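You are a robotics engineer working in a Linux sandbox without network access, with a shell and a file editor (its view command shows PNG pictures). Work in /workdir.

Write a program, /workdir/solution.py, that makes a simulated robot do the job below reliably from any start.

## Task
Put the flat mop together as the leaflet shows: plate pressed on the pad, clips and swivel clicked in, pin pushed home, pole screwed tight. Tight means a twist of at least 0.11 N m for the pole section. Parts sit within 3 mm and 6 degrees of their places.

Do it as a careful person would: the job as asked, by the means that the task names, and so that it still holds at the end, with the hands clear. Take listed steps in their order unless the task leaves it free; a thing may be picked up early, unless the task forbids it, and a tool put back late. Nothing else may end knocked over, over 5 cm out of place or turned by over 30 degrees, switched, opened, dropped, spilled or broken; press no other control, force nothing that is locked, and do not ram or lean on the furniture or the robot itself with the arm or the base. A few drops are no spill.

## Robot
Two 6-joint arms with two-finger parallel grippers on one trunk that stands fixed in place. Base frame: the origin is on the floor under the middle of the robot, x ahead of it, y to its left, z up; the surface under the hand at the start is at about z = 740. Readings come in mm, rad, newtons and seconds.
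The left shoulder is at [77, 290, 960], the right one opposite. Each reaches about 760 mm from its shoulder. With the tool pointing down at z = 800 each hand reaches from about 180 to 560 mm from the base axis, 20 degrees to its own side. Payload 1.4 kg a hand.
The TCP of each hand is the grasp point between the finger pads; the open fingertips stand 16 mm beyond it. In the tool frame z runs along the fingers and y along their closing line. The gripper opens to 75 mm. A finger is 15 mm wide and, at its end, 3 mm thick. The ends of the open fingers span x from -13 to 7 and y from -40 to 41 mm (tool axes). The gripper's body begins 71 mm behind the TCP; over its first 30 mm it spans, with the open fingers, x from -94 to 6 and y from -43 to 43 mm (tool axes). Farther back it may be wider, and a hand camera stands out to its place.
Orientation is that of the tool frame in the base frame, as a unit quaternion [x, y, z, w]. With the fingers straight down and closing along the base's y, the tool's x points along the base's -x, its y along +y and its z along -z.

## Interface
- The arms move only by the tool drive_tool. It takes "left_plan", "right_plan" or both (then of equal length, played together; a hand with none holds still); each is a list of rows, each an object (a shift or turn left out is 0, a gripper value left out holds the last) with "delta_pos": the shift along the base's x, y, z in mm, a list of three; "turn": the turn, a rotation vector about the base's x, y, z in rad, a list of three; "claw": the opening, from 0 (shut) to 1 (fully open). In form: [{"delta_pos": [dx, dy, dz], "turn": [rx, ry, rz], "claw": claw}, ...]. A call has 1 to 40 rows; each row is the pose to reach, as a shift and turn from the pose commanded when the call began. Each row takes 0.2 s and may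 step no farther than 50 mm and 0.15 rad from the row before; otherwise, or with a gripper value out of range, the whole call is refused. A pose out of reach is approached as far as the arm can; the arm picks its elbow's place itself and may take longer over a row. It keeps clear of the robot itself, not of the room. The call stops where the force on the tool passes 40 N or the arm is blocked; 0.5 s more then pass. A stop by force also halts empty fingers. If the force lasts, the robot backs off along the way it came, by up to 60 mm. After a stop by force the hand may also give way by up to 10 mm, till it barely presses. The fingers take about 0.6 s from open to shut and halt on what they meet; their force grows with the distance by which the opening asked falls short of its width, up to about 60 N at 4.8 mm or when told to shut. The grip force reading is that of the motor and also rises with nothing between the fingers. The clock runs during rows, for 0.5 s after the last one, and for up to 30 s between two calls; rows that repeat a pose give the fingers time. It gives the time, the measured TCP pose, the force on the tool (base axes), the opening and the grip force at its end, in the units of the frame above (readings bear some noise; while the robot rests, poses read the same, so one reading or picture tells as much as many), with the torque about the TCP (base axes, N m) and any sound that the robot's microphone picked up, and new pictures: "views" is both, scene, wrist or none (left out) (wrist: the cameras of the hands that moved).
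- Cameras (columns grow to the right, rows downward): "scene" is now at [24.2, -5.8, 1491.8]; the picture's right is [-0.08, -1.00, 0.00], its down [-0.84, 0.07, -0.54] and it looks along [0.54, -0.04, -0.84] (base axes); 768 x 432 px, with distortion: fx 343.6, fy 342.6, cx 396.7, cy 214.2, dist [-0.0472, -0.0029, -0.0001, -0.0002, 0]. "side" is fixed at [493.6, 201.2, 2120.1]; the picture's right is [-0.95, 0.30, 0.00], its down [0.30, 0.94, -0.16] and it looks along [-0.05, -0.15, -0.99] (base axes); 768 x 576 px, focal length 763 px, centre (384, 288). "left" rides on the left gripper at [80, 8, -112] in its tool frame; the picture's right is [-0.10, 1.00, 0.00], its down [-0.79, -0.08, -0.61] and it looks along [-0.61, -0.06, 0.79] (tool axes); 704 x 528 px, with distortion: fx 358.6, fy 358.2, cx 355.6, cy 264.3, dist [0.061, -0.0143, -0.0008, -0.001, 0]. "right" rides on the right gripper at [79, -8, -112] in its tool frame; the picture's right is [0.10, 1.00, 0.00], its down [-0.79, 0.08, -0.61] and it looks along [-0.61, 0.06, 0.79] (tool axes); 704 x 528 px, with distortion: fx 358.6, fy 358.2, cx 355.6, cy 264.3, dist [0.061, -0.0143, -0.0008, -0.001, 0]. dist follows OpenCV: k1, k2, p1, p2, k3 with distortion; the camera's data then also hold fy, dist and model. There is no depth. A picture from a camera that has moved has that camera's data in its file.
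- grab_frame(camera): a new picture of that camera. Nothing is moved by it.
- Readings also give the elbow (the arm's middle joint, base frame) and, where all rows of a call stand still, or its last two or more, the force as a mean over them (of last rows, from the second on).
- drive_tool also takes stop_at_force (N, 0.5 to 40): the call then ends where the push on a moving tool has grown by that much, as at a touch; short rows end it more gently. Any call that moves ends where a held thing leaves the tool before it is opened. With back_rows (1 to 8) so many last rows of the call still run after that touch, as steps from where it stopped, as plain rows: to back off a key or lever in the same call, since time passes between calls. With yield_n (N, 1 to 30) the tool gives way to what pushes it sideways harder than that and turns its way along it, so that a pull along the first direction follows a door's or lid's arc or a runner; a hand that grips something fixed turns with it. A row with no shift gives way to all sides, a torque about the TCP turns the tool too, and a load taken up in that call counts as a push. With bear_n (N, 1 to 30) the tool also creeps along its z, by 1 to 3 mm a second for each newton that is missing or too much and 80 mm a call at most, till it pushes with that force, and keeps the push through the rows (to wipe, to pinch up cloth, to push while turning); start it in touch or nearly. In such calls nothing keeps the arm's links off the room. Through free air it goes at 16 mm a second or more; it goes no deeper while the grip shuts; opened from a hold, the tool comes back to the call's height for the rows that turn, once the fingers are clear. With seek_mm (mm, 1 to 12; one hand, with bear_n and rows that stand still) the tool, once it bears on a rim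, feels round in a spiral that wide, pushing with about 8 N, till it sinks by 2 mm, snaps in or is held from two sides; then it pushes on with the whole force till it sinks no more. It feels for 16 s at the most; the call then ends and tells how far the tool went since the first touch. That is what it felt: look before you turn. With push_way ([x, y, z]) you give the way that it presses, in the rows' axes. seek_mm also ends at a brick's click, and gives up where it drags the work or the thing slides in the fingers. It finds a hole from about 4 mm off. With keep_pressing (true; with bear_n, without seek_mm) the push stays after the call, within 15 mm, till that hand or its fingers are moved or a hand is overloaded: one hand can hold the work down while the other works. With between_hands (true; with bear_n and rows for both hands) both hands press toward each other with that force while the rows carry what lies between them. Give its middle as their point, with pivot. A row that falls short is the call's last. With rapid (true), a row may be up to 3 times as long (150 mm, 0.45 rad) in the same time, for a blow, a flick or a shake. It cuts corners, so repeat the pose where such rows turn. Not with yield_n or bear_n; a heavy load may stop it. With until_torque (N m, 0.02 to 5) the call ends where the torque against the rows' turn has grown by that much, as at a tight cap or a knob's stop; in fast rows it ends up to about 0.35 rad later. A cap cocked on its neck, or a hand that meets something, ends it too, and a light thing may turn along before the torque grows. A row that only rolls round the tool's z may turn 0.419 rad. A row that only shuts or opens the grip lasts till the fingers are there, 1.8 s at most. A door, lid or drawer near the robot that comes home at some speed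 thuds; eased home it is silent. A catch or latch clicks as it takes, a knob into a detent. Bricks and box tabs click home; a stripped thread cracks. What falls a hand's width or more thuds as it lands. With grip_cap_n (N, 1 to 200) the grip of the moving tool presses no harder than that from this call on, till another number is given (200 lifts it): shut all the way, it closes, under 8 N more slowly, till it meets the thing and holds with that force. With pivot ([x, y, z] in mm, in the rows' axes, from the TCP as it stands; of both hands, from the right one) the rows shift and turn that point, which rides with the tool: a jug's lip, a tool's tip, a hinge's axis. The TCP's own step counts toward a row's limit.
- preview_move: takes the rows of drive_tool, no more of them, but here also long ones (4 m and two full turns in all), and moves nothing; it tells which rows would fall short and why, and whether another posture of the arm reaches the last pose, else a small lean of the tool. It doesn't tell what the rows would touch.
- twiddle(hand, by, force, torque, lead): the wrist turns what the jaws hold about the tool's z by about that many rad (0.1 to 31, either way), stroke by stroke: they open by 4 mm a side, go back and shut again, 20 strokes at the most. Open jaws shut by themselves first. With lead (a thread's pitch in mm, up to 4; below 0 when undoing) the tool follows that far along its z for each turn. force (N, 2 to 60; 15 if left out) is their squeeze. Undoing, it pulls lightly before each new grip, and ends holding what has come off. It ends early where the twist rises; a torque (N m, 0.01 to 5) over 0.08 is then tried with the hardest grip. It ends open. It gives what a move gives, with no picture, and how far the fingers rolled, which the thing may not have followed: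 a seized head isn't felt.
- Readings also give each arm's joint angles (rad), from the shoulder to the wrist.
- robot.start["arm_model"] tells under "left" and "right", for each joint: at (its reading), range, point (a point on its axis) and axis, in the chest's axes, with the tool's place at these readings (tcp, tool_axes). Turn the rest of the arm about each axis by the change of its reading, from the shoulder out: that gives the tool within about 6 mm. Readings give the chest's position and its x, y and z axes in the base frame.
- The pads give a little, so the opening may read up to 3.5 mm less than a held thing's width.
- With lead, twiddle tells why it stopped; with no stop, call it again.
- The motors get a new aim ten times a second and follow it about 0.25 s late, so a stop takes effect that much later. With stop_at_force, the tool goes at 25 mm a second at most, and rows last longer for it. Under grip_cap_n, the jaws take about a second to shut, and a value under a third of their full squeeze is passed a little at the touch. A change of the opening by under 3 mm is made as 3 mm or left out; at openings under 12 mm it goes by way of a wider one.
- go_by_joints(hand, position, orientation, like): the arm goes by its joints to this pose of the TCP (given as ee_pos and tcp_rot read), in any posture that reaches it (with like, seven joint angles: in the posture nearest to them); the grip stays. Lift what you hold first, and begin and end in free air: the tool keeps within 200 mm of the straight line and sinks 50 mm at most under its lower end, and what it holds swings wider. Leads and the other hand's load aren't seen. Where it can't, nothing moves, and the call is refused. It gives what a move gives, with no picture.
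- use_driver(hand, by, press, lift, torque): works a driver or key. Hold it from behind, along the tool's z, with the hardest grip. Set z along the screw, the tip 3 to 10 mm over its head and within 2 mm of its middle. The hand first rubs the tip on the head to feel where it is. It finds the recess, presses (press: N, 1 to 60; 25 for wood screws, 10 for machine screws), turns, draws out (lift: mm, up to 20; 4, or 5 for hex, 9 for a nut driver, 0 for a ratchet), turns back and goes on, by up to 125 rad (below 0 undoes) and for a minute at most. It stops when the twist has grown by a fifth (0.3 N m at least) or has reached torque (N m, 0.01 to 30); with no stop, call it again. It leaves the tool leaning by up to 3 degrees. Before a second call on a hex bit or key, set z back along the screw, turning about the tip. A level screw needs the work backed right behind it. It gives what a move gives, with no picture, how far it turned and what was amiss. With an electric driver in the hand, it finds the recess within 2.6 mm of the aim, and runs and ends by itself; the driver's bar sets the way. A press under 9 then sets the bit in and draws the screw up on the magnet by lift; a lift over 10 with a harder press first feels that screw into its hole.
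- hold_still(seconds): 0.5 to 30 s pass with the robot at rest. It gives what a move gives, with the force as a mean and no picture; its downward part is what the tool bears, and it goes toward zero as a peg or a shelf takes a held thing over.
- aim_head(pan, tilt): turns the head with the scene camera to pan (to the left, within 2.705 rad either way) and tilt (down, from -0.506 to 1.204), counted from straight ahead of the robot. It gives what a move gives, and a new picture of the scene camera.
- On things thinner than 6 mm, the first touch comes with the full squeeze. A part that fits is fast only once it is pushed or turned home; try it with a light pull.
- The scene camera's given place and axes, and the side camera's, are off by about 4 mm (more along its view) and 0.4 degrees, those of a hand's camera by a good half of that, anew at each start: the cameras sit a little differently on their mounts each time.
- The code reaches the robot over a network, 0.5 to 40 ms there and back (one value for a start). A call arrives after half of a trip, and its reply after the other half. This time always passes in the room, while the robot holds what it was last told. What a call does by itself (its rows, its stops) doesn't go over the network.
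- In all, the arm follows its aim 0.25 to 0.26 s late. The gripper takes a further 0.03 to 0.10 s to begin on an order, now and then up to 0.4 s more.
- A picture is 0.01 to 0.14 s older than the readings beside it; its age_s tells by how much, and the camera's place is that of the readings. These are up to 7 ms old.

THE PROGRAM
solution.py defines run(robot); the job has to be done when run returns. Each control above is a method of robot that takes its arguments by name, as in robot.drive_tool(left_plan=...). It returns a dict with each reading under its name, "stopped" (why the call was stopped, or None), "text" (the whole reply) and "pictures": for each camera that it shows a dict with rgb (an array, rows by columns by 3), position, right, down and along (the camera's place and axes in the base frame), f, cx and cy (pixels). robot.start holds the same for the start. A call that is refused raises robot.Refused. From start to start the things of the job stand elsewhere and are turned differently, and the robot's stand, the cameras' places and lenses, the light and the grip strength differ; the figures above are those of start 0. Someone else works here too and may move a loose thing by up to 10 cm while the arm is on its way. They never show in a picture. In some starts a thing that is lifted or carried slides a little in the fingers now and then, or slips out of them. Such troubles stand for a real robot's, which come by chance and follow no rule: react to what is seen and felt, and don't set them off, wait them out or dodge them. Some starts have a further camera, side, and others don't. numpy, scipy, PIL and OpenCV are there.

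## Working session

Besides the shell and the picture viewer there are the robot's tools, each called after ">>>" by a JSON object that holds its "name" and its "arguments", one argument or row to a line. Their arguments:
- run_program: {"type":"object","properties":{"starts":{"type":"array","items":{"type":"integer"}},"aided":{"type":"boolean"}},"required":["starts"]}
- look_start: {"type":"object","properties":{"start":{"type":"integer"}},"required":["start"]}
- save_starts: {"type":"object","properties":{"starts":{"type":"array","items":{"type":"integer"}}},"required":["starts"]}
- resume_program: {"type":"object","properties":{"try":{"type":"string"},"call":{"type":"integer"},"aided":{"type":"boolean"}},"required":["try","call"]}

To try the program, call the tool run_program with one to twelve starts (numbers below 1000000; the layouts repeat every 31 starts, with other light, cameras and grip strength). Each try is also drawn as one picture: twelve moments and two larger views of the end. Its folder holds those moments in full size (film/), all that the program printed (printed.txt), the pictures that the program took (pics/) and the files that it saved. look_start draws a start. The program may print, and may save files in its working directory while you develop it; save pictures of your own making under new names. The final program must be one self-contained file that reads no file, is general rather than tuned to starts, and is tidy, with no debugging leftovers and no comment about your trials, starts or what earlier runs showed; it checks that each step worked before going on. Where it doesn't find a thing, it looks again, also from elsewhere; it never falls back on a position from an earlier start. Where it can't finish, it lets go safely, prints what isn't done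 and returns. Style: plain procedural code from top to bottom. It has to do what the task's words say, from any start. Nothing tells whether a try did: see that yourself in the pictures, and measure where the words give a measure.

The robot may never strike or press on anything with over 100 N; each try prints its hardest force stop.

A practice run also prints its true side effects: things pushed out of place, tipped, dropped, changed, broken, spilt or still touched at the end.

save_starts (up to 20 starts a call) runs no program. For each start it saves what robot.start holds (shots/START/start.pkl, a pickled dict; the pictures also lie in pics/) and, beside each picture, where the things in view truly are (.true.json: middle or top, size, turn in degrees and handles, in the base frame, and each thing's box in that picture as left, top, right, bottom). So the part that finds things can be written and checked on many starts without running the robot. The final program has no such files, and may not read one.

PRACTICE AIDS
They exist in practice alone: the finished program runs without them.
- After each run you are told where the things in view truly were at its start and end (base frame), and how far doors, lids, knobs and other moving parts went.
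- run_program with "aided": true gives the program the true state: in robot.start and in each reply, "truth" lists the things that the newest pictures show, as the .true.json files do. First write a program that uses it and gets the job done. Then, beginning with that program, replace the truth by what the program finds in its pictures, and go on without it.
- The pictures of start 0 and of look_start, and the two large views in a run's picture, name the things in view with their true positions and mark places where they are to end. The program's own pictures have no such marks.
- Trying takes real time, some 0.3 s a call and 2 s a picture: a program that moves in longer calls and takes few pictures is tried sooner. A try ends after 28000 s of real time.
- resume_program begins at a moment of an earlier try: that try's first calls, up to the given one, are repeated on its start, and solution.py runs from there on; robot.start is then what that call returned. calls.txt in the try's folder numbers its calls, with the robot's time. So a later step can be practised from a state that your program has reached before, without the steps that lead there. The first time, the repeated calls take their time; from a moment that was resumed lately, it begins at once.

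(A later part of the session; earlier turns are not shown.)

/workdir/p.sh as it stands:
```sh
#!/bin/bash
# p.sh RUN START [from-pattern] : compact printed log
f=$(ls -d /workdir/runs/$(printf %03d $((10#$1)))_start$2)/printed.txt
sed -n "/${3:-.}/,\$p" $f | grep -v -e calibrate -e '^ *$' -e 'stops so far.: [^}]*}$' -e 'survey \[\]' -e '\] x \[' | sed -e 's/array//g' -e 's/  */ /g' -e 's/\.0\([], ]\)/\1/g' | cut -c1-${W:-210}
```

```bash
cd /workdir && cat src/h_grasp.py src/i_handle.py
```

```text
# ---------------------------------------------------------------- choosing grasps
# A pinch is a point of a part for the fingertips, a closing line, the width there, and its cost for the
# last move and for carrying. A grasp is a pinch with the tool turned somehow about the closing line.

ROUND = [spin(2, a) @ EX for a in np.arange(0, math.pi - 0.01, math.pi / 12)]
PINCHES = {
    "plate": [((0, 0, z), axis, width, cost, cost) for z, cost in ((21, 0), (22.5, 0.3), (24, 0.7)) for axis, width in ((EX, 48.6), (EY, 40.6))],
    "clip": [((0, 0, z), axis, width, cost + more, cost + more) for z, cost in ((18, 0), (19.5, 0.3), (21, 0.7), (14, 0.2), (11, 0.5))
             for axis, width, more in ((EX, 26, 0), (EY, 62, 0.8))],
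    "fork": [((0, 0, 35), EY, 26, 0, 0), ((0, 0, 24), EX, 34, 0.6, 0.6), ((0, 0, 17), EX, 34, 9, 0.1)]
    + [((0, y, z), EX, 34, 9, 0.3) for y in (-4, 4) for z in (15, 20)],
    "socket": [((0, 0, z), axis, 29, cost + 2.5 * axis[1] ** 2, cost) for z, cost in ((57, 0), (68, 0.4)) for axis in ROUND],
    "pin": [((0, -12, 0) + side * lift, np.cross(EY, side), 16, cost, cost) for side in (UP, -UP, EX, -EX)
            for lift, cost in ((1, 0.4), (2.5, 0), (4.5, 0.5))],
    "pole": [((0, 0, z), axis, 22, cost, cost) for z, cost in ((212, 0), (185, 1.0)) for axis in ROUND],
}
IDEAL_TILT = {"plate": 0.1, "clip": 0.0, "fork": 0.1, "socket": 0.5, "pin": 0.6, "pole": 1.08}
STANDOFF, SPARE, RELAY = 45.0, 22.0, 1.5
BENCH = pose(spin(2, 1.22), (405, 20, TABLE + PAD_TOP))


def grasp_table(kind):
    rows = [(pose(frame(np.cross(axis, (0, 0, 1) if abs(axis[2]) < 0.5 else EY), s * np.asarray(axis)) @ spin(1, a), point)
             @ pose(None, (0, 0, -7)), width, last, carry)
            for point, axis, width, last, carry in PINCHES[kind] for s in (1, -1)
            for a in np.radians(np.arange(0, 360, 10 if kind in ("socket", "pole") else 5))]
    return dict(zip(("T", "width", "last", "carry"), map(np.array, zip(*rows))))


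GRASPS = {kind: grasp_table(kind) for kind in PINCHES}


def open_for(width):
    return min(75.0, width + SPARE)


def floor_under(name, place):
    """The table's height as the cameras have it round a part: no higher than the part's lowest point."""
    return max(TABLE - 5, min(TABLE, place[2, 3] - foot_of(name, place[:3, :3])))


def grasp_costs(hand, name, place, among, depth=None):
    """What it costs to have these grasps on a part at this place (inf where they can't be had or left).

    With a depth, the place is a seat that the part is pushed into from so far.
    """
    table, cost = GRASPS[kind_of(name)], np.full(len(GRASPS[kind_of(name)]["T"]), np.inf)
    way = way_in(name, place) if depth else -UP
    index = np.flatnonzero(among)
    T = place @ table["T"][index]
    index, T = index[T[:, 2, 2] < 0.1], T[T[:, 2, 2] < 0.1]
    q, ok = joints_for(hand, T, 0.07)
    index, T, q = index[ok], T[ok], q[ok]
    back, ok = joints_for(hand, shifted(T, -STANDOFF * T[:, :3, 2]), 0.02)
    ok &= joints_for(hand, shifted(T, -(depth or STANDOFF) * way), 0.02)[1]
    before, floor = dict(S["at"]), floor_under(name, place)
    put(name, place)
    for width in np.unique(table["width"][index[ok]]):
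        some = np.flatnonzero(ok & (table["width"][index] == width))
        for postures, opening, skip in ((q, open_for(width), ()), (q, width, (name,)), ((2 * q + back) / 3, open_for(width), ()),
                                        (back, open_for(width), ())):
            if len(some):
                some = some[clearance(hand, postures[some], opening, None, skip, floor, OTHER[hand] not in S["busy"]) > 1.0]
        margin = np.minimum(q[some] - Q_LOW, Q_HIGH - q[some])
        cost[index[some]] = 2 * np.exp(-margin / 0.15).sum(1) + 12 * np.maximum(0, 1.2 - q[some, 2]) ** 2 + 0.1 * np.abs(q[some, 5])
        if depth and name not in ("socket", "pole"):
            cost[index[some]] += 1.2 * np.maximum(0, softness(hand, q[some], way) - 3.2)
        if depth and name == "pole":
            cost[index[some]] += np.maximum(0, 2.4 - stroke_of(hand, T[some], place[:3, 3])) * 4
    S["at"] = before
    return cost


def orbit(T, point, angles):
    """Tool poses turned clockwise, as seen from above, about the upright line through a point."""
    return pose(None, point) @ pose(spin(2, -np.asarray(angles))) @ pose(None, -point) @ T[..., None, :, :]


def stroke_of(hand, T, point):
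    """How far the tool can go clockwise round a point from these poses."""
    return 0.1 * np.cumprod(joints_for(hand, orbit(T, point, np.arange(0.1, 3.0, 0.1)), 0.1)[1], -1).sum(-1)


def way_in(name, place):
    return place[:3, 1] if name == "pin" else -UP


def tool_tilts(name, place):
    return np.arccos(np.clip(-(place @ GRASPS[kind_of(name)]["T"])[:, 2, 2], -1, 1))


def goal_costs(name, goals, depth, hands):
    """For each hand and grasp: what the rest of the way costs, and the place to go to next."""
    table, onward = GRASPS[kind_of(name)], {}
    for hand in HANDS:
        costs = np.array([grasp_costs(hand, name, goal, (table["last"] < 5) & (hand in hands), depth) + table["last"]
                          + 3 * np.abs(tool_tilts(name, goal) - IDEAL_TILT[kind_of(name)]) for goal in goals])
        onward[hand] = costs.min(0), np.array(goals)[costs.argmin(0)]
    return onward


def free_spots(name, count=7):
    """Places on the table, well apart from each other, where a part may be set down for a while."""
    grid = np.array([(x, y, TABLE + 12) for x in range(230, 560, 20) for y in range(-480, 481, 20)], float)
    things = obstacles((name,))[1:]
    room = gaps(grid[:, None], np.zeros(1), things, 130.0)
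    cost = 3 * np.maximum(0, 1 - room / 110) + np.abs(grid[:, 0] - 350) / 200 + np.abs(np.abs(grid[:, 1]) - 230) / 400
    cost += 4 * np.maximum(0, 1 - table_margin(grid) / 140) + S["rng"].uniform(0, 0.2, len(grid))
    cost[(room < 45) | (table_margin(grid) < 45) | kept_free(grid)] = np.inf
    spots = []
    for _ in range(count):
        if np.isfinite(cost.min()):
            spots.append((grid[cost.argmin()], cost.min()))
            cost[np.linalg.norm(grid - spots[-1][0], axis=1) < 110] = np.inf
    return spots


def mop_room_cost(places, skip):
    """How tight it would be for the plate at these places (inf where there is no room)."""
    grid = np.array([(x, y, 3) for x in np.linspace(-170, 170, 12) for y in (-52, 0, 52)])
    points = grid @ places[:, :3, :3].transpose(0, 2, 1) + places[:, None, :3, 3]
    room, margin = gaps(points, np.full(len(grid), 6.0), obstacles(skip), 70.0), table_margin(points).min(1)
    return np.where((room > 12) & (margin > 0), 6 * (1 - room / 70) ** 2 + 20 * np.maximum(0, 1 - margin / 25), np.inf)


def kept_free(points):
    """Which points lie where the mop is to be put together."""
    return (np.abs(apply(inv(BENCH), points)[:, :2]) < (215, 100)).all(1)


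def handling_costs(hand, name, place, among):
    return grasp_costs(hand, name, place, among) + np.maximum(0, tool_tilts(name, place) - 0.5) * (name != "pole")


def by_relay(name, onward, rests, wanted):
    """The costs of the wanted grasps if the part is set down on a free spot and taken anew for the way onward."""
    carry = GRASPS[kind_of(name)]["carry"]
    result = {hand: (np.full(len(carry), np.inf), np.tile(np.eye(4), (len(carry), 1, 1))) for hand in HANDS}
    turns = [spin(2, yaw) @ R for R in rests for yaw in np.arange(0, 2 * math.pi, math.pi / (2 if name == "socket" and R[2, 2] > 0.9 else 6))]
    for point, spot_cost in free_spots(name):
        for place in (resting(name, R, point) for R in turns):
            then = min((cost + carry + handling_costs(hand, name, place, cost < cost.min() + 3)).min()
                       for hand, (cost, _) in onward.items()) if onward else 0.0
            for hand in HANDS:
                cost, places = result[hand]
                least = then + 0.5 * spot_cost + RELAY
                total = least + handling_costs(hand, name, place, wanted[hand] & (least < cost))
                places[total < cost] = place
                np.minimum(cost, total, out=cost)
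    return result


def cheapest(here, onward):
    return min((((here[hand] + cost).min(), hand, (here[hand] + cost).argmin(), places[(here[hand] + cost).argmin()])
                for hand, (cost, places) in onward.items()), key=lambda choice: choice[0])


def pick_costs(name):
    carry = GRASPS[kind_of(name)]["carry"]
    here = {hand: handling_costs(hand, name, S["at"][name], np.isfinite(carry)) + carry for hand in HANDS}
    least = min(cost.min() for cost in here.values())
    return here, {hand: cost < least + 5 for hand, cost in here.items()}


def plan(name, goals, depth=STANDOFF, hands=HANDS):
    """How to take a part next: (hand, grasp, where to, whether that is its goal)."""
    (here, good), at_goal = pick_costs(name), goal_costs(name, goals, depth, hands)
    ideal = min(cost.min() for cost, _ in at_goal.values())
    if not np.isfinite(ideal):
        raise Trouble(f"the place of the {kind_of(name)} is out of reach")
    direct = best = cheapest(here, at_goal)
    standing, lying = [spin(0, QUARTER * (name == "pole"))], [R for R in rests_of(name) if abs(R[2, 2]) < 0.1 and name != "pin"]
    if best[0] > ideal + min(cost.min() for cost in here.values()) + RELAY + 1 and name != "plate":
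        best = min(best, cheapest(here, by_relay(name, at_goal, standing, good)), key=lambda choice: choice[0])
        if best[0] > ideal + 12:
            once = by_relay(name, at_goal, standing, dict.fromkeys(HANDS, np.ones(len(here["left"]), bool)))
            onward = {hand: (np.minimum(at_goal[hand][0], once[hand][0]), None) for hand in HANDS}
            best = min(best, cheapest(here, by_relay(name, onward, lying or standing, good)), key=lambda choice: choice[0])
    if not np.isfinite(best[0]):
        raise Trouble(f"the {kind_of(name)} can't be taken as it lies")
    return *best[1:], best is direct


# ---------------------------------------------------------------- taking, carrying and setting down


def grip_prior(hand, name):
    return belief((1.5, 0.7, 1.5), (3, 3, 3) if name in ("socket", "pole") else (1.2, 3, 1.2), tool(hand)[:3, :3])


def held_body(hand):
    name = S["load"][hand][0]
    return body(mop_pieces() if name == "plate" else [(form_of(name), np.eye(4))], S["at"][name], grip_prior(hand, name))


def note_grip(hand, T):
    S["load"][hand] = (S["load"][hand][0], inv(tool(hand)) @ T)
    put(S["load"][hand][0], T)


def holds(hand):
    return -5 < S["opening"][hand] - S["width"][hand] < 2.5


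def check_grip(hand):
    if not holds(hand):
        raise Trouble(f"the {hand} hand doesn't hold the {kind_of(S['load'][hand][0])}")


def look_at_load(hand, view):
    name, held = S["load"][hand][0], held_body(hand)
    others = surroundings(name, *(S["seat"] if name == "plate" else ()))
    result = fit([view], [held], others, (14, 10, 7, 5, 3, 2, 2))[0]
    for _ in range(8):
        if result["score"] < 0.55:
            start = nudged(held["T"], S["rng"].multivariate_normal(np.zeros(6), 8 * np.linalg.inv(held["prior"])))
            again = fit([view], [dict(held, prior=held["prior"] / 16, start=start)], others, (20, 14, 10, 7, 5, 3, 2, 2))[0]
            result = again if again["score"] > result["score"] + 0.08 else result
    note('load', name, round(result['score'], 2), round(result['count']), D(twist(inv(tool(hand)) @ result['T'], S['load'][hand][1])))
    if result["score"] < 0.3:
        raise Trouble(f"the {kind_of(name)} doesn't sit well in the fingers")
    note_grip(hand, result["T"])


def take(hand, name, grasp):
    table = GRASPS[kind_of(name)]
    G, width = table["T"][grasp], table["width"][grasp]
    T = S["at"][name] @ G
    travel(hand, posture(hand, shifted(T, -STANDOFF * T[:3, 2])), open_for(width))
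    for standoff in (16.0, 0.0):
        result = spot(hand_view(hand), name)
        if result is None:
            S["seen"].discard(name)
            raise Trouble(f"the {kind_of(name)} isn't where it was seen")
        d, T = twist(result["T"] @ G, T), result["T"] @ G
        if np.linalg.norm(d[:3]) > 14 or np.linalg.norm(d[3:]) > 0.2:
            raise Trouble(f"the {kind_of(name)} lies otherwise than it seemed")
        lowest = apply(T, [(x, y, 15) for x in (-4.6, 6.6) for y in (-width / 2, width / 2)])[:, 2].min()
        T = shifted(T, UP * max(0, floor_under(name, result["T"]) + 2.5 - lowest))
        reach(hand, shifted(T, -standoff * T[:3, 2]), 2.0 if standoff else 1.0, 1 if standoff else 5)
    note('at grasp', D(twist(tool(hand), T)))
    set_grip(hand, 0.0)
    grip = inv(tool(hand)) @ result["T"]
    grip[1, 3] -= (grip @ G)[1, 3]
    S["load"][hand], S["width"][hand] = (name, grip), width
    S["seen"].discard(name)
    note('gripped', name, S['opening'][hand], width)
    check_grip(hand)
    slide(hand, shifted(tool(hand), UP * (36 if name == "pole" else 22)), free=False)
    check_grip(hand)
    look_at_load(hand, hand_view(hand))


def tool_for(hand, place):
    return place @ inv(S["load"][hand][1])


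def carry(hand, place):
    """Bring the held part to a place in the air, and see whether it still sits in the fingers as it did."""
    for _ in range(2):
        travel(hand, posture(hand, tool_for(hand, place)))
        check_grip(hand)
        look_at_load(hand, hand_view(hand))
        if miss(hand, tool_for(hand, place)) < 10:
            break


def let_go(hand, away=None):
    """Open the fingers without dragging the part and back the hand off."""
    name, width = S["load"][hand][0], S["width"][hand]
    S["load"][hand] = None
    set_grip(hand, min(75.0, width + 16))
    T = tool(hand)
    slide(hand, shifted(T, -STANDOFF * T[:3, 2] if away is None else away))
    if name == "plate":
        put("plate", level(S["at"]["plate"], plate_height()))
        plate_may_have_moved(5, 2)


def set_down(hand, place):
    name = S["load"][hand][0]
    carry(hand, shifted(place, 22 * UP))
    reach(hand, tool_for(hand, shifted(place, 4 * UP)), 1.0, 2)
    slide(hand, tool_for(hand, shifted(place, -3 * UP)), 3.0, free=False)
    note('set down', name, D(twist(S['at'][name], place)))
    let_go(hand)
    put(name, resting(name, place[:3, :3], apply(S["at"][name], middle_of(name))) if name != "plate" else S["at"][name])
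    S["seen"].add(name)
    if not spot(hand_view(hand), name):
        S["upset"].add(name)
        S["seen"].discard(name)


def fetch(name, goals, depth=STANDOFF, hands=HANDS):
    """Take a part so that it can go to one of its goals, setting it down to take it anew if need be."""
    for _ in range(5):
        if name not in S["seen"] and name != "plate":
            inspect(name)
        hand, grasp, place, last = plan(name, goals(), depth, hands)
        note('plan', name, hand, 'final' if last else 'relay', GRASPS[kind_of(name)]['width'][grasp], 'tilts', np.degrees([tool_tilts(name, S['at'][name])[grasp], tool_tilts(name, place)[grasp]]), place[:3, 3])
        take(hand, name, grasp)
        if last:
            return hand, place
        set_down(hand, place)
    raise Trouble(f"no good grasp on the {kind_of(name)}")


def move_aside(name):
    inspect(name)
    here, good = pick_costs(name)
    cost, hand, grasp, place = cheapest(here, by_relay(name, {}, [np.eye(3)], good))
    if not np.isfinite(cost):
        cost, hand, grasp, place = cheapest(here, by_relay(name, {}, rests_of(name), good))
    if not np.isfinite(cost):
        raise Trouble(f"the {kind_of(name)} can't be moved aside")
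    take(hand, name, grasp)
    set_down(hand, place)


def put_away(hand):
    """Lay down what a hand holds, turned as it is, at a free place."""
    name, T = S["load"][hand][0], S["at"][S["load"][hand][0]]
    R = T[:3, :3] if name != "plate" else spin(2, heading(T))
    if name == "plate":
        places = np.array([pose(spin(2, a) @ R, (x, y, plate_height())) for x in range(240, 600, 20) for y in range(-300, 301, 30) for a in (-0.3, 0, 0.3)])
        cost = mop_room_cost(places, ("plate",)) + np.linalg.norm(places[:, :3, 3] - T[:3, 3], axis=1) / 100
        places = places[np.argsort(cost)[:np.isfinite(cost).sum()]]
    else:
        places = [resting(name, spin(2, a) @ R, point) for point, _ in free_spots(name) for a in (0, 0.6, -0.6, 1.2, -1.2)]
    for place in places:
        q, ok = joints_for(hand, np.array([tool_for(hand, shifted(place, z * UP)) for z in (2, 30)]), 0.05)
        if ok.all() and clearance(hand, q, open_for(S["width"][hand]), skip=(name,), alone=True).min() > 0:
            travel(hand, q[1])
            slide(hand, tool_for(hand, place), 4.0, free=False)
            break
    let_go(hand)


def back_off(hand):
    """Get a hand out of the work after a trouble; what it has lost or can't use is left to be found anew."""
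    if S["load"][hand]:
        name = S["load"][hand][0]
        S["upset"].add(name)
        try:
            if holds(hand):
                slide(hand, shifted(tool(hand), 20 * UP), free=False)
                put_away(hand)
        except Trouble as trouble:
            note('TROUBLE in put_away', trouble)
        if S["load"][hand]:
            S["load"][hand] = None
            if S["opening"][hand] > 3:
                set_grip(hand, min(75.0, S["opening"][hand] + 14))
        put(name, level(S["at"][name], plate_height()) if name == "plate" else resting(name, rests_of(name)[0], apply(S["at"][name], middle_of(name))))
        if name == "plate":
            plate_may_have_moved()
    T = tool(hand)
    for way in (-T[:3, 2], UP):
        if T[2, 3] < CRUISE + 60 and straight(hand, T, shifted(T, 40 * way)) is not None:
            slide(hand, shifted(T, 40 * way), free=False)
            break
```

```bash
cd /workdir && W=220 ./p.sh 26 3 | head -60; echo ------; W=220 ./p.sh 26 22 | head -50
```

```text
[4 t=8] survey ['socket'] {'leaflet': (0.92, 0.78), 'plate': (0.89, 0.89), 'pad': (0.8, 0.93), 'holder': (0.59, 0.74), 'pole': (0.68, 0.95), 'socket': None, 'pin': (0.58, 0.93), 'fork': (0.79, 0.91), 'clip1': (0.76, 0.87
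[21 t=51] STEP lay_plate ()
[23 t=55] spot pad (0.99, 240, 9, ([-2.4 , -0.51, -3.3 , -0.52, -0.29, 0.52]))
[23 t=55] plan plate right final 40.6 tilts [5. 5.] [423.25 -52.67 749. ]
[28 t=64] at grasp [ 0.25 -0.35 0.35 -0.21 -0.04 0.22]
[29 t=65] gripped plate 40.2 40.6
[31 t=66] load plate 0.82 137 [-0.21 0.08 -0.17 0.14 -0.1 -0.02]
[31 t=66] route 785 15 100 2
[33 t=69] load plate 0.81 137 [ 0.02 -0.02 0.06 0.07 0.01 -0. ]
[36 t=74] hover True 0.85 0.84 127 [-4.89 3.05 34.26 0.55 -0.16 0.77] [0.34 1.3 1.3 ] <pad [422, -52, 744] -99 0> <plate [417, -52, 792] -99 0>
[39 t=76] plate 0.9 [ 0.62 2.04 13.37 0.44 0.23 0.25] [0.67 0.91 0.41 0.26 0.13 0.01] <pad [422, -52, 744] -99 0> <plate [423, -53, 771] -99 0>
[74 t=110] TROUBLE the right hand doesn't keep its line
[77 t=117] route 785 15 100 2
[84 t=133] look round ['pad'] {'leaflet': (0.91, 0.79), 'plate': (0.82, 0.78), 'pad': None, 'holder': (0.58, 0.76), 'pole': (0.69, 0.92), 'socket': (0.3, 0.52), 'pin': (0.65, 0.93), 'fork': (0.75, 0.91), 'clip1': (0.8, 0
[86 t=140] STEP lay_plate ()
[92 t=150] examine socket 3 None <socket [438, -520, 782] -65 0>
[92 t=150] TROUBLE can't tell how the socket lies
[95 t=158] look round ['pad'] {'leaflet': (0.91, 0.83), 'plate': (0.82, 0.78), 'pad': None, 'holder': (0.56, 0.73), 'pole': (0.7, 0.94), 'socket': (0.28, 0.36), 'pin': (0.64, 0.93), 'fork': (0.81, 0.9), 'clip1': (0.84, 0
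[97 t=166] STEP lay_plate ()
[103 t=173] examine socket 3 None <socket [438, -520, 782] -65 0>
[103 t=173] TROUBLE can't tell how the socket lies
[106 t=182] look round ['pad'] {'leaflet': (0.91, 0.76), 'plate': (0.81, 0.78), 'pad': None, 'holder': (0.58, 0.75), 'pole': (0.68, 0.94), 'socket': (0.3, 0.2), 'pin': (0.67, 0.94), 'fork': (0.8, 0.91), 'clip1': (0.79, 0
[108 t=189] STEP lay_plate ()
[114 t=197] examine socket 3 (0.63, 0.87, ([-1. , -0. , -0.02]), ([253.65, -21.55, 761.83])) <socket [438, -520, 782] -65 0>
[114 t=197] TROUBLE the socket can't be moved aside
[117 t=207] look round ['pad'] {'leaflet': (0.91, 0.75), 'plate': (0.8, 0.77), 'pad': None, 'holder': (0.59, 0.76), 'pole': (0.68, 0.94), 'socket': (0.28, 0.4), 'pin': (0.64, 0.93), 'fork': (0.81, 0.93), 'clip1': (0.8, 0
[119 t=214] STEP lay_plate ()
[121 t=216] spot socket (0.35, 6, 0.3, ([ 23.64, -46.86, 11.01, -0.03, 0.01, 176.66]))
[123 t=220] spot socket None
[125 t=223] spot socket (0.52, 27, 0.32, ([ 47.04, 106.81, 11.34, -0.01, 0. , 6.59]))
[128 t=237] spot socket (0.51, 25, 9, ([-3.78, -0.5 , 1.07, 0.33, -0.04, -1.95]))
[130 t=238] spot socket (0.18, 5, 9, ([ 0.62, 0.33, -0.19, -0.06, 0.01, -0.08]))
[130 t=238] TROUBLE the socket isn't where it was seen
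[133 t=246] look round ['pad'] {'leaflet': (0.91, 0.77), 'plate': (0.81, 0.78), 'pad': None, 'holder': (0.56, 0.74), 'pole': (0.69, 0.93), 'socket': (0.3, 0.38), 'pin': (0.59, 0.93), 'fork': (0.77, 0.91), 'clip1': (0.76,
[135 t=252] STEP lay_plate ()
[137 t=254] spot socket None
[139 t=257] spot socket (0.2, 8, 0.41, ([116.28, 27.88, 11.08, -0.02, -0.02, 157.38]))
[141 t=263] spot socket (0.35, 25, 0.31, ([ -10.05, -24.09, -0.09, -0.08, 0.01, -165. ]))
[141 t=263] TROUBLE the socket isn't where it was seen
[141 t=263] TROUBLE gave up
real time 191 cpu 16 calls 142 pictures 49
------
[17 t=42] STEP lay_plate ()
[19 t=44] spot pad (0.99, 207, 9, ([ 2.5 , -10.61, -0.8 , 0.15, 0.44, 0.78]))
[19 t=44] plan plate right final 48.6 tilts [40. 40.] [597.38 -15.62 749. ]
[26 t=52] at grasp [ 0.7 -0.32 0.2 0.26 0.02 0.11]
[27 t=54] gripped plate 48.2 48.6
[29 t=55] load plate 0.74 188 [-0.5 0.28 0.11 0.08 0.15 -0.03]
[29 t=55] route 785 15 100 2
[30 t=57] REPLY drive_tool stopped in row 6 (right hand): the held thing left the tool; the commanded pose is now the measured one {}
[30 t=57] TROUBLE stopped in row 6 (right hand): the held thing left the tool; the commanded pose is now the measured one
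[33 t=64] look round [] {'leaflet': (0.91, 0.97), 'plate': (0.83, 0.81), 'pad': (0.83, 0.86), 'holder': (0.56, 0.77), 'pole': (0.67, 0.95), 'socket': (0.61, 0.83), 'pin': (0.6, 0.95), 'fork': (0.75, 0.9), 'clip1': (0.76,
[35 t=70] STEP lay_plate ()
[37 t=74] spot pad (0.99, 211, 9, ([ 5.89, -12.37, -0.83, -0.26, -0.19, 0.95]))
[37 t=74] plan plate right final 48.6 tilts [40. 40.] [600.74 -17.59 749. ]
[39 t=78] TROUBLE the plate isn't where it was seen
[42 t=86] look round [] {'leaflet': (0.91, 0.98), 'plate': (0.83, 0.81), 'pad': (0.82, 0.85), 'holder': (0.56, 0.75), 'pole': (0.67, 0.95), 'socket': (0.6, 0.81), 'pin': (0.64, 0.95), 'fork': (0.76, 0.91), 'clip1': (0.74
[44 t=92] STEP lay_plate ()
[46 t=95] spot pad (0.98, 246, 9, ([ 2.95, -10.48, -2.53, -0.07, 0.46, 1.29]))
[46 t=95] plan plate right final 48.6 tilts [40. 40.] [597.8 -15.77 749. ]
[48 t=98] TROUBLE the plate isn't where it was seen
[51 t=106] look round [] {'leaflet': (0.91, 0.98), 'plate': (0.83, 0.81), 'pad': (0.82, 0.86), 'holder': (0.55, 0.75), 'pole': (0.67, 0.96), 'socket': (0.56, 0.86), 'pin': (0.65, 0.95), 'fork': (0.76, 0.9), 'clip1': (0.7
[53 t=112] STEP lay_plate ()
[55 t=116] spot pad (0.99, 196, 9, ([ 3.37, -9.65, -2.41, -0.23, -0.05, 1.38]))
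[55 t=116] plan plate right final 48.6 tilts [40. 40.] [598.22 -14.81 749. ]
[57 t=121] TROUBLE the plate isn't where it was seen
[60 t=129] look round [] {'leaflet': (0.91, 0.98), 'plate': (0.83, 0.81), 'pad': (0.82, 0.85), 'holder': (0.56, 0.76), 'pole': (0.68, 0.95), 'socket': (0.57, 0.86), 'pin': (0.65, 0.95), 'fork': (0.76, 0.91), 'clip1': (0.
[62 t=135] STEP lay_plate ()
[64 t=138] spot pad (0.99, 194, 9, ([ 1.48, -9.88, -2.74, 0.11, 0.66, 1.22]))
[64 t=138] plan plate right final 48.6 tilts [40. 40.] [596.33 -15.2 749. ]
[66 t=142] TROUBLE the plate isn't where it was seen
[69 t=150] look round [] {'leaflet': (0.92, 0.98), 'plate': (0.83, 0.8), 'pad': (0.82, 0.86), 'holder': (0.56, 0.76), 'pole': (0.67, 0.95), 'socket': (0.6, 0.82), 'pin': (0.65, 0.95), 'fork': (0.76, 0.92), 'clip1': (0.75
[71 t=156] STEP lay_plate ()
[73 t=160] spot pad (0.99, 232, 9, ([ 2.63, -9.99, -2.26, 0.18, 0.52, 1.22]))
[73 t=160] plan plate right final 48.6 tilts [40. 40.] [597.38 -15.15 749. ]
[75 t=164] TROUBLE the plate isn't where it was seen
[75 t=164] TROUBLE gave up
real time 117 cpu 19 calls 76 pictures 36
```

```bash
cd /workdir && cat src/g_find.py
```

```text
# ---------------------------------------------------------------- close looks and calibration
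# Every close look at the resting plate refines the arms' calibration (a Kalman filter whose last three
# states are the plate's shift and turn on the table).

JOINT_NOISE = np.radians([0.2, 0.15, 0.15, 0.25, 0.2, 0.2])


def mop_pieces():
    return [(FORMS["plate"], np.eye(4))] + [(form_of(name), seat) for name, seat in S["seat"].items() if name != "pad"]


def plate_may_have_moved(mm=30.0, degrees=10.0):
    S["P"][28:, 28:] += np.diag([mm, mm, math.radians(degrees)]) ** 2


def plate_height():
    return TABLE + (PAD_TOP if "pad" in S["seat"] else 0)


def plate_error(hand, seen, x):
    """The twist from where the plate should lie to where a camera's sight of it puts it, and its slope in the states."""
    def error(x):
        lying = nudged(level(S["at"]["plate"], plate_height()), np.r_[x[28:30], 0, 0, 0, x[30]])
        return twist(tool_at(hand, S["q"][hand], x) @ S["mount"][hand] @ seen, lying)

    at = error(x)
    return at, np.array([error(x + 1e-5 * step) - at for step in np.eye(len(x))]).T / 1e-5


def arm_noise(hand, point):
    J = jacobian(hand, S["q"][hand])
    J[:3] -= skew(point - tool(hand)[:3, 3]) @ J[3:]
    return J @ np.diag(JOINT_NOISE ** 2) @ J.T + np.linalg.inv(belief(0.5, 0.1))


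def sight_plate(view):
    """Fit the resting plate in a hand's view and learn from it. Gives the fit, in the frame of the corrected view."""
    hand, expected = view["hand"], S["at"]["plate"]
    H = plate_error(hand, inv(view["T"]) @ expected, S["x"])[1]
    noise = arm_noise(hand, expected[:3, 3])
    cov, best = H @ S["P"] @ H.T + 2 * noise, None
    wide = np.sqrt(np.trace(cov[:3, :3])) > 8
    for attempt in range(8 if wide else 3):
        start = nudged(expected, S["rng"].multivariate_normal(np.zeros(6), cov) * min(attempt, 0.6))
        result = fit([view], [body(mop_pieces(), expected, np.linalg.inv(cov), start)], surroundings("plate", *S["seat"]),
                     (40, 28, 20, 14, 10, 7, 5, 3, 2, 2) if wide or attempt else (12, 8, 5, 3, 2, 2))[0]
        best = result if best is None or result["score"] > best["score"] else best
        if best["score"] > 0.72:
            break
    if best["score"] < 0.5 or best["count"] < 40:
        return None
    seen, x = inv(view["T"]) @ best["T"], S["x"]
    repeats = sum(np.abs(q - S["q"][hand]).max() < 0.2 for q in S["used"].setdefault(hand, []))
    noise = (noise + 0.4 * np.linalg.inv(best["info"] + belief(100, 30))) * (1 + repeats) ** 2
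    for _ in range(3):
        error, H = plate_error(hand, seen, x)
        error = error + H @ (S["x"] - x)
        spread = H @ S["P"] @ H.T + noise
        K = S["P"] @ H.T @ np.linalg.inv(spread)
        x = S["x"] - K @ error
    best["surprise"] = error @ np.linalg.solve(spread, error)
    if best["surprise"] < 40:
        S["used"][hand].append(S["q"][hand])
        put("plate", nudged(level(expected, plate_height()), np.r_[x[28:30], 0, 0, 0, x[30]]))
        S["x"], S["P"] = np.r_[x[:28], 0, 0, 0], S["P"] - K @ H @ S["P"]
        view["T"] = tool(hand) @ S["mount"][hand]
    return dict(best, T=view["T"] @ seen)


def viewpoint(hand, point, name, distance=(190, 260), roll=None, avoid=(), slope=(50, 88), room=22, toward=None):
    """A clear posture from which a hand's camera sees a point, unlike the sight lines in `avoid`."""
    rng, n = S["rng"], 900
    down, azimuth = np.radians(rng.uniform(*slope, n)), rng.uniform(-math.pi, math.pi, n)
    sight = np.column_stack([np.cos(down) * np.cos(azimuth), np.cos(down) * np.sin(azimuth), -np.sin(down)])
    far = rng.uniform(distance[0], distance[1] + 150, n)
    R = spin(2, azimuth) @ spin(1, down + math.pi / 2) @ spin(2, rng.uniform(-math.pi, math.pi, n)) @ spin(0, -0.22)
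    T = pose(R, point - sight * far[:, None]) @ inv(S["mount"][hand])
    q, ok = joints_for(hand, T, 0.12)
    cost = np.maximum(0, far - distance[1]) / 40 + 2 * np.abs(down - math.radians(sum(slope) / 2))
    cost += 0.4 * np.abs(q - S["q"][hand])[:, 3:].sum(1) if roll is None else 3 * np.abs(q[:, 5] - roll)
    if toward is not None:
        cost += 5 * (1 - np.cos(azimuth - math.atan2(toward[1], toward[0])))
    for line in avoid:
        cost += 4 * np.maximum(0, sight @ line - 0.8) / 0.2
    best = np.flatnonzero(ok)[np.argsort(cost[ok])][:120]
    if len(best):
        best = best[clearance(hand, q[best], 75, floor=TABLE + 15, alone=OTHER[hand] not in S["busy"]) > room]
    blockers = [(form, U) for form, U in surroundings(name, "pad", "plate")] + [({"solids": [SHELF]}, np.eye(4))]
    for k in best:
        eye = point - sight[k] * far[k]
        if not any(crosses(form["solids"], apply(inv(U), eye), apply(inv(U), point)[None], 6, 0.8)[0] for form, U in blockers):
            return q[k], sight[k]
    return None, None


def align_camera(hand, views):
    """Correct where a hand's camera sits, by how it sees the open fingers."""
    fits = [fit_one(dict(view, T=S["mount"][hand], free=np.ones_like(view["free"])), finger_edges(hand), np.eye(4),
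                    belief(2.2, 0.25), reaches=(14, 14, 10, 7, 5, 3, 2, 2)) for view in views]
    best = max(fits, key=lambda result: result["score"])
    if best["score"] > 0.55:
        S["mount"][hand] = inv(best["T"]) @ S["mount"][hand]


def calibrate(hand):
    """Look at the plate from three postures to learn how this arm differs from its readings."""
    learnt, lines, shots = 0, [], []
    for roll in (-1.2, 0.0, 1.2, -0.6, 0.6):
        q, line = viewpoint(hand, S["at"]["plate"][:3, 3], "plate", (240, 320), roll, lines, (40, 85), 40)
        if q is not None and learnt < 3:
            travel(hand, q, 75.0)
            lines.append(line)
            shots.append(hand_view(hand))
            if len(shots) == 1:
                mount = S["mount"][hand]
            S["mount"][hand] = mount
            align_camera(hand, shots)
            shots[-1]["T"] = tool(hand) @ S["mount"][hand]
            result = spot_plate(shots[-1])
            learnt += result is not None
            note(hand, 'calibrate', result and (round(result['score'], 2), round(result['surprise'], 1)))
    if learnt < 2:
        raise Trouble(f"the {hand} camera doesn't find the plate")


def spot_plate(view):
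    """Find the resting plate in a hand's view, also if it has been moved."""
    result = sight_plate(view)
    if result is None or result["surprise"] >= 40:
        found = result or search(view, "plate", S["at"]["plate"][:3, 3], 200, apart=S["seat"])
        if not found or (not result and found["match"] < 0.25):
            return None
        before = S["at"]["plate"]
        put("plate", level(nearest_twin("plate", found["T"], before), plate_height()))
        plate_may_have_moved()
        result = sight_plate(view)
        if result is None:
            put("plate", before)
    return result


def spot(view, name):
    """Find a resting thing in a hand's view, first where it was and then round there, and note its place."""
    if name == "plate":
        return spot_plate(view)
    T, result = S["at"][name], None
    if name in S["seen"] or name in ("pad", "holder", "pole"):
        result = fit_one(view, form_of(name), T, belief((5, 5, 2), (1, 1, 5)), surroundings(name), (14, 10, 7, 5, 3, 2, 2))
    if result is None or result["score"] < 0.62:
        found = search(view, name, apply(T, middle_of(name)), 160, [rest_like(name, T)])
        if found and found["match"] > 0.25 and (result is None or found["score"] > result["score"] + 0.08):
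            result = dict(found, T=nearest_twin(name, found["T"], T))
    note('spot', name, result and (round(result['score'], 2), round(result['count']), round(result.get('match', 9), 2), twist(result['T'], T) * (1, 1, 1, 57, 57, 57)))
    if result is None or result["score"] < 0.4 or result["count"] < 15:
        return None
    put(name, result["T"])
    S["seen"].add(name)
    return result


def hands_by_distance(point):
    return sorted(HANDS, key=lambda hand: np.linalg.norm((point - arm_base(hand))[:2]))


def inspect(name, hands=None):
    """Look at a resting thing from close by, from another side if need be."""
    if name in S["upset"] and name not in ("plate", "pad"):
        return examine(name)
    lines = []
    for _ in range(3):
        point = apply(S["at"][name], middle_of(name))
        for hand in hands or hands_by_distance(point):
            q, line = viewpoint(hand, point, name, (280, 340) if name in ("pad", "plate", "pole") else (190, 240), avoid=lines,
                                slope=(30, 60) if name in ("socket", "pole") else (50, 85))
            if q is not None:
                travel(hand, q, 75.0)
                lines.append(line)
                if spot(hand_view(hand), name):
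                    return
                break
    S["upset"].add(name)
    raise Trouble(f"the {kind_of(name)} isn't where it was seen")


def examine(name):
    """Tell from three sides how a thing lies that has fallen or been knocked."""
    point, views, lines = apply(S["at"][name], middle_of(name)), [], []
    for slope in ((55, 80), (32, 52), (32, 52)):
        for hand in hands_by_distance(point):
            q, line = viewpoint(hand, point, name, (280, 340) if name == "pole" else (180, 240), avoid=lines, slope=slope)
            if q is not None:
                travel(hand, q, 75.0)
                lines.append(line)
                views.append(hand_view(hand))
                break
    masks, best = [own_pixels(view, name) for view in views], None
    starts = [T for rest in rests_of(name) for view in views[:2] for _, T, _ in candidates(view, name, point, 70, [rest])[:2]]
    for T in starts:
        for lean in (1.5, 14):
            loose = [dict(view, loose=belief(1.5, 0.2)) for view in views]
            result = fit(loose, [body([(form_of(name), np.eye(4))], T, belief((10, 10, 2 + lean / 2), (lean, lean, 12)))],
                         surroundings(name), (20, 14, 10, 7, 5, 3, 2, 2))[0]
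            cover = np.mean([overlap(view, name, result["T"], *mask) for view, mask in zip(loose, masks)])
            result["merit"] = result["score"] + 1.5 * cover - 0.06 * (lean > 2)
            best = result if best is None or result["merit"] > best["merit"] else best
    note('examine', name, len(views), best and (round(best['score'], 2), round(best['merit'], 2), best['T'][2, :3], apply(best['T'], middle_of(name))), truly(kind_of(name)))
    if best is None or best["score"] < 0.3:
        raise Trouble(f"can't tell how the {kind_of(name)} lies")
    put(name, best["T"])
    S["upset"].discard(name)
    S["seen"].add(name)


def hunt(name, overview, near=None):
    """Search the table with the hands' cameras for a thing that the head's camera doesn't find."""
    grid = np.array([(x, y, TABLE + 25) for x in range(160, 721, 20) for y in range(-600, 601, 20)], float)
    grid = grid[table_margin(grid) > 0]
    uv = np.clip(project(overview, grid).round().astype(int), 0, np.array(overview["free"].shape[::-1]) - 1)
    hidden = (silhouette(overview, TALL, 3) | (overview["free"] == 0))[uv[:, 1], uv[:, 0]]
    chance = 0.02 + hidden * (grid[:, 0] < 660) + (0 if near is None else 4 * np.exp(-(np.linalg.norm(grid - near, axis=1) / 120) ** 2))
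    chance *= gaps(grid[:, None], np.zeros(1), obstacles(), 45.0) > 0
    covered = np.linalg.norm(grid[:, None] - grid, axis=2) < 110
    for _ in range(20):
        point = grid[(covered @ chance).argmax()]
        chance *= np.where(np.linalg.norm(grid - point, axis=1) < 110, 0.05, 1)
        hand = hands_by_distance(point)[0]
        q, _ = viewpoint(hand, point, name, (280, 340), slope=(45, 88))
        if q is not None:
            travel(hand, q, 75.0)
            found = search(hand_view(hand), name)
            if found and found["match"] > 0.4 and found["score"] > 0.35:
                put(name, found["T"])
                return
    raise Trouble(f"the {kind_of(name)} can't be found")


def look_round():
    """Park both arms and find all loose things anew with the head's camera."""
    for hand in HANDS:
        park(hand)
    if S["seat"]:
        plate_may_have_moved(3, 1)
        inspect("plate")
        for hand in HANDS:
            park(hand)
    before, view = dict(S["at"]), head_view()
    names = [name for name in THINGS if name not in S["seat"] and (name != "plate" or not S["seat"])]
    missing = survey(view, names)
    note('look round', missing, S['dbg'])
    for name in missing:
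        if name in before and (name not in S["upset"] or name not in PARTS):
            S["at"][name] = before[name]
    if "plate" in names:
        plate_may_have_moved(10, 2)
    S["seen"].clear()
    for name in PARTS:
        if name not in S["at"]:
            hunt(name, view, before[name][:3, 3] if name in before else None)
        if name in names and kind_of(name) in RESTS and (name not in before or rest_like(name, before[name]) is not rest_like(name, S["at"][name])):
            S["upset"].add(name)


SMALL_PARTS = ("socket", "pin", "fork", "clip1", "clip2")
PARTS = ("plate", "pad", "pole", "socket", "pin", "fork", "clip1", "clip2")
THINGS = ("leaflet", "plate", "pad", "holder", "pole", "socket", "pin", "fork", "clip1", "clip2")
```

```bash
cd /workdir && cat src/f_see.py; ls runs/026_start3 runs/026_start22
```

```text
# ---------------------------------------------------------------- looking

TAN = np.array([138.0, 130.0, 105.0])
TALL = ("leaflet", "pole", "socket", "holder")


def polygons(view, point_sets):
    return [cv2.convexHull(project(view, points).astype(np.float32))[:, 0] for points in point_sets
            if ((points - view["T"][:3, 3]) @ view["T"][:3, 2]).max() > 20]


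def paint(size, outlines, grow=0):
    image = np.zeros(size, np.uint8)
    for outline in outlines:
        cv2.fillConvexPoly(image, np.round(outline * 8).astype(np.int32), 1, cv2.LINE_8, 3)
    return cv2.dilate(image, np.ones((2 * grow + 1,) * 2, np.uint8)) > 0


def silhouette(view, names, grow):
    sets = [apply(S["at"][name], s["points"]) for name in names if name in S["at"] for s in form_of(name)["solids"]]
    return paint(view["free"].shape, polygons(view, sets), grow)


def hide_robot(view, camera):
    """Mark what the robot's own parts cover in a view."""
    for hand in HANDS:
        sets = [apply(tool(hand), piece) for piece in gripper_pieces(hand, S["opening"][hand])]
        view["free"][paint(view["free"].shape, polygons(view, sets), 3 if hand == camera else 6)] = 0
        if hand != camera:
            centres, radii = (a[0][40:] if a.ndim > 1 else a[40:] for a in arm_balls(hand, S["q"][hand][None], hand_balls(hand, 75)))
            depth = (centres - view["T"][:3, 3]) @ view["T"][:3, 2]
            for uv, radius, z in zip(project(view, centres), radii, depth):
                if z > 40:
                    cv2.circle(view["free"], (round(uv[0]), round(uv[1])), round((radius + 4) * view["f"][0] / z), 0, -1)
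    if camera == "scene":
        rim_ = samples((162, -432, 862), (162, 432, 862), 50)
        outline = np.round(project(view, np.vstack([rim_, (-60, 432, 862), (-60, -432, 862)]))).astype(np.int32)
        cv2.fillPoly(view["free"], [outline], 0)


def balance(view, camera):
    """Take the camera's colour cast and brightness out, by the table's colour, and sort the pixels by colour."""
    h, w = view["free"].shape
    grid = np.mgrid[4:w:8, 4:h:8].reshape(2, -1).T
    bare = (view["free"] > 0) & ~silhouette(view, S["at"], 4)
    grid = grid[bare[grid[:, 1], grid[:, 0]] & (table_margin(on_level(view, grid, TABLE)) > 20)]
    L = np.log(view["rgb"][grid[:, 1], grid[:, 0]] + 1)
    gain = S["gain"].get(camera, np.ones(3))
    for width in (0.09,) if camera in S["gain"] else (0.16, 0.07):
        d = L + np.log(gain / TAN)
        tan = (np.abs(d - d[:, 1:2]).max(1) < width) & (d[:, 1] > -1)
        if tan.sum() > 60:
            gain = S["gain"][camera] = gain / np.exp(np.median(d[tan], axis=0))
    view["rgb"] *= gain.astype(np.float32)
    L = np.log((cv2.GaussianBlur(view["rgb"], (0, 0), 0.6 if camera == "scene" else 1.0) + 4) / (TAN + 4))
    red, blue, light = L[..., 0] - L[..., 1], L[..., 2] - L[..., 1], L[..., 1]
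    pale = (blue > 0.13) & (red > -0.33) & (red < 0.1)
    view["is"] = {"teal": (red <= -0.33) & (blue > 0.1), "red": red > 0.38, "wood": (red > 0.09) & (blue < -0.07),
                  "grey": pale & (light < 0.12) & (light > -1.1), "white": pale & (light > -0.05),
                  "table": (np.abs(red) < 0.08) & (np.abs(blue) < 0.06) & (light > -0.5)}
    bright = cv2.findContours(((blue > 0.08) & (light > 0.28)).astype(np.uint8), cv2.RETR_EXTERNAL, cv2.CHAIN_APPROX_SIMPLE)[0]
    view["is"]["paper"] = cv2.drawContours(np.zeros((h, w), np.uint8), bright, -1, 1, -1) > 0
    view["light"] = light
    return view


def head_view():
    view = make_view(call("grab_frame", camera="scene")["pictures"]["scene"])
    hide_robot(view, "scene")
    return dict(balance(view, "scene"), reach=5)


def hand_view(hand):
    picture = call("grab_frame", camera=hand)["pictures"][hand]
    view = dict(make_view(picture), T=tool(hand) @ S["mount"][hand], hand=hand)
    hide_robot(view, hand)
    return balance(view, hand)


def find_table(view):
    """The table's top as a rectangle, from the pixels of its colour."""
    count, labels, stats, _ = cv2.connectedComponentsWithStats(
        cv2.morphologyEx((view["is"]["table"] & (view["free"] > 0)).astype(np.uint8), cv2.MORPH_OPEN, np.ones((9, 9))))
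    if count < 2:
        raise Trouble("the table isn't in sight")
    points = on_level(view, np.argwhere(labels == 1 + stats[1:, 4].argmax())[:, ::-1], TABLE)
    centre, size, angle = cv2.minAreaRect(points[:, :2].astype(np.float32))
    S["table"] = pose(spin(2, math.radians(angle)), (*centre, TABLE)), np.array(size) / 2


def support_at(point, name):
    """The height of what a thing would rest on here."""
    tops = [TABLE]
    for other, half, top in (("pad", (175, 57), PAD_TOP), ("plate", (165, 47), PLATE_TOP)):
        if other in S["at"] and name not in (other, "pad", "leaflet", "holder") and not holder_of(other):
            if (np.abs(apply(inv(S["at"][other]), point)[:2]) < half).all():
                tops.append(S["at"][other][2, 3] + top)
    return max(tops)


def resting(name, R, point):
    """The pose of a thing that rests, turned like this, with its middle over a point."""
    upright_pole = name == "pole" and R[2, 2] > 0.9
    height = (TABLE + 12 if upright_pole else support_at(point, name)) + foot_of(name, R)
    return pose(R, np.r_[(point - R @ middle_of(name))[:2], height])


def surroundings(*names):
    return [(form_of(name), T) for name, T in S["at"].items() if name not in names]


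def own_pixels(view, name, apart=()):
    """The pixels that have a thing's colour and aren't explained by other things, and those that can't tell."""
    form, known = form_of(name), [other for other in S["at"] if other != name and other not in apart]
    own = view["is"][form["colour"]].copy()
    alike = [other for other in known if form_of(other)["colour"] == form["colour"] or other in ("leaflet", "pole")]
    grow = 3 if "hand" not in view else 7
    unknown = (view["free"] == 0) | (own & silhouette(view, alike, grow)) | silhouette(view, set(known) & set(TALL), 0)
    if form["colour"] in ("grey", "teal"):
        edging = silhouette(view, [other for other in known if other in ("pad", "plate", "socket")], grow)
        dark = view["light"] < np.median(view["light"][edging]) - 0.4 if edging.any() else own
        solid = cv2.morphologyEx(own.astype(np.uint8), cv2.MORPH_OPEN, np.ones((2 * grow - 1,) * 2)) > 0
        own &= ~edging | (solid & dark if form["colour"] == "grey" else solid)
    return own & ~unknown, unknown


def overlap(view, name, T, own, unknown):
    """How well a thing's silhouette and the pixels of its colour round it cover each other (0 to 1)."""
    outlines = polygons(view, [apply(T, s["points"]) for s in form_of(name)["painted"]])
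    inside, around = (paint(own.shape, outlines, grow) & ~unknown for grow in (0, 15))
    return (inside & own).sum() / max(1, (inside | (around & own)).sum())


def candidates(view, name, near=None, within=150.0, rests=None, apart=()):
    """Poses at which a thing's silhouette matches the pixels of its colour, the best first, with their scores."""
    form, (own, unknown) = form_of(name), own_pixels(view, name, apart)
    count, labels, stats, centres = cv2.connectedComponentsWithStats(own.astype(np.uint8))
    anchor = form["painted"][0]["points"].mean(0) if name in ("pole", "leaflet") else middle_of(name)
    found = []
    for k in 1 + np.argsort(-stats[1:, 4])[:14]:
        for order, rest in enumerate(rests or rests_of(name)):
            half_turn = abs(rest[2, 2]) > 0.99 and name not in ("pin", "leaflet")
            yaws = np.arange(0, math.pi if half_turn else 2 * math.pi, math.radians(7.5 if name in ("plate", "pad", "pole") else 15))
            yaws = np.radians(np.arange(-130, -49, 5)) if name == "leaflet" else yaws[:1] if name == "pole" and half_turn else yaws
            for yaw in yaws:
                match = match_silhouette(view, name, spin(2, yaw) @ rest, anchor, centres[k], stats[k, 4], own, unknown, near, within)
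                if match is None:
                    break
                found.append((match[0] - 0.03 * order, match[1], k))
    return sorted(found, key=lambda f: -f[0])


def match_silhouette(view, name, R, anchor, pixel, area, own, unknown, near, within):
    T = resting(name, R, on_level(view, [pixel], TABLE + 15)[0])
    for _ in range(2):
        spot = apply(T, anchor)
        T = resting(name, R, apply(T, middle_of(name)) + on_level(view, [pixel], spot[2])[0] - spot)
    middle = apply(T, middle_of(name))
    if table_margin(middle) < -40 or (near is not None and np.linalg.norm((middle - near)[:2]) > within):
        return None
    outlines = polygons(view, [apply(T, s["points"]) for s in form_of(name)["painted"]])
    size = sum(cv2.contourArea(outline) for outline in outlines)
    if not outlines or not 0.1 * size < area < 12 * size:
        return None
    scale = min(1.0, 26 / math.sqrt(size))
    rim_, slack = 3, max(4, round(0.5 * math.sqrt(size) * scale))
    low = np.floor(np.vstack(outlines).min(0) * scale) - rim_ - 1
    width, height = (np.ceil(np.vstack(outlines).max(0) * scale) + rim_ + 2 - low).astype(int)
    shapes = [(outline * scale - low) * 3 + 1 for outline in outlines]
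    inside, around = (cv2.resize(paint((3 * height, 3 * width), shapes, grow).astype(np.float32), (width, height),
                                 interpolation=cv2.INTER_AREA) for grow in (0, 3 * rim_))
    M = np.array([[scale, 0, slack - low[0]], [0, scale, slack - low[1]]])
    hits, blind = (cv2.warpAffine(mask.view(np.uint8), M, (width + 2 * slack, height + 2 * slack), flags=cv2.INTER_NEAREST,
                                  borderValue=border).astype(np.float32) for mask, border in ((own, 0), (unknown, 1)))
    score = (cv2.matchTemplate(hits, 3 * inside - around, cv2.TM_CCORR) + 1.3 * cv2.matchTemplate(blind, inside, cv2.TM_CCORR)) / inside.sum() - 1
    _, best, _, where = cv2.minMaxLoc(score)
    spot = apply(T, anchor)
    moved = on_level(view, project(view, spot[None]) + (np.array(where) - slack) / scale, spot[2])[0]
    return best, resting(name, R, middle + moved - spot)


def search(view, name, near=None, within=150.0, rests=None, apart=()):
    """Find a thing in a view: the best few silhouettes are fitted to the edges, and the best fit is given."""
    close, best = "hand" in view, None
    found = candidates(view, name, near, within, rests, apart)
    for match, T, _ in [f for f in found[:6 if close else 3] if f[0] > max(0.05, found[0][0] - 0.25)]:
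        for lean in (0.8, 15) if close and kind_of(name) in ("socket", "clip", "fork", "pin") else (0.8,) if close else (0.2,):
            prior = belief((12, 12, max(lean / 2, 2 if close else 1)), (lean, lean, 12))
            reaches = (14, 10, 7, 5, 3, 2, 2) if close else (5, 4, 3, 2, 2)
            result = fit_one(view, form_of(name), T, prior, surroundings(name, *apart), reaches)
            result.update(match=match, merit=result["score"] + (0.4 if close else 1.5) * match - 0.1 * (lean > 1))
            if best is None or result["merit"] > best["merit"]:
                best = result
            if result["score"] > 0.75:
                break
    return best


def survey(view, names):
    """Find these things in a view of the head's camera, the big ones first. Gives those that weren't found."""
    before = {name: S["at"].pop(name) for name in names if name in S["at"]}
    for name in ("leaflet", "plate", "pad", "holder", "pole", "socket", "pin", "fork", "clip1", "clip2"):
        for rests in ([rest_like(name, before[name]) if name in before else rests_of(name)[0]], None) if name in names else ():
            result = search(view, name, rests=rests)
            if result and result["match"] > (0.55 if rests and kind_of(name) in RESTS else 0.15):
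                S["at"][name] = result["T"]
                break
        S.setdefault('dbg', {})[name] = name in names and result and (round(result['match'], 2), round(result['score'], 2))
    return [name for name in names if name not in S["at"]]
runs/026_start22:
calls.txt
film
film.png
log.pkl
pics
printed.txt
solution.py

runs/026_start3:
calls.txt
film
film.png
log.pkl
pics
printed.txt
solution.py
```

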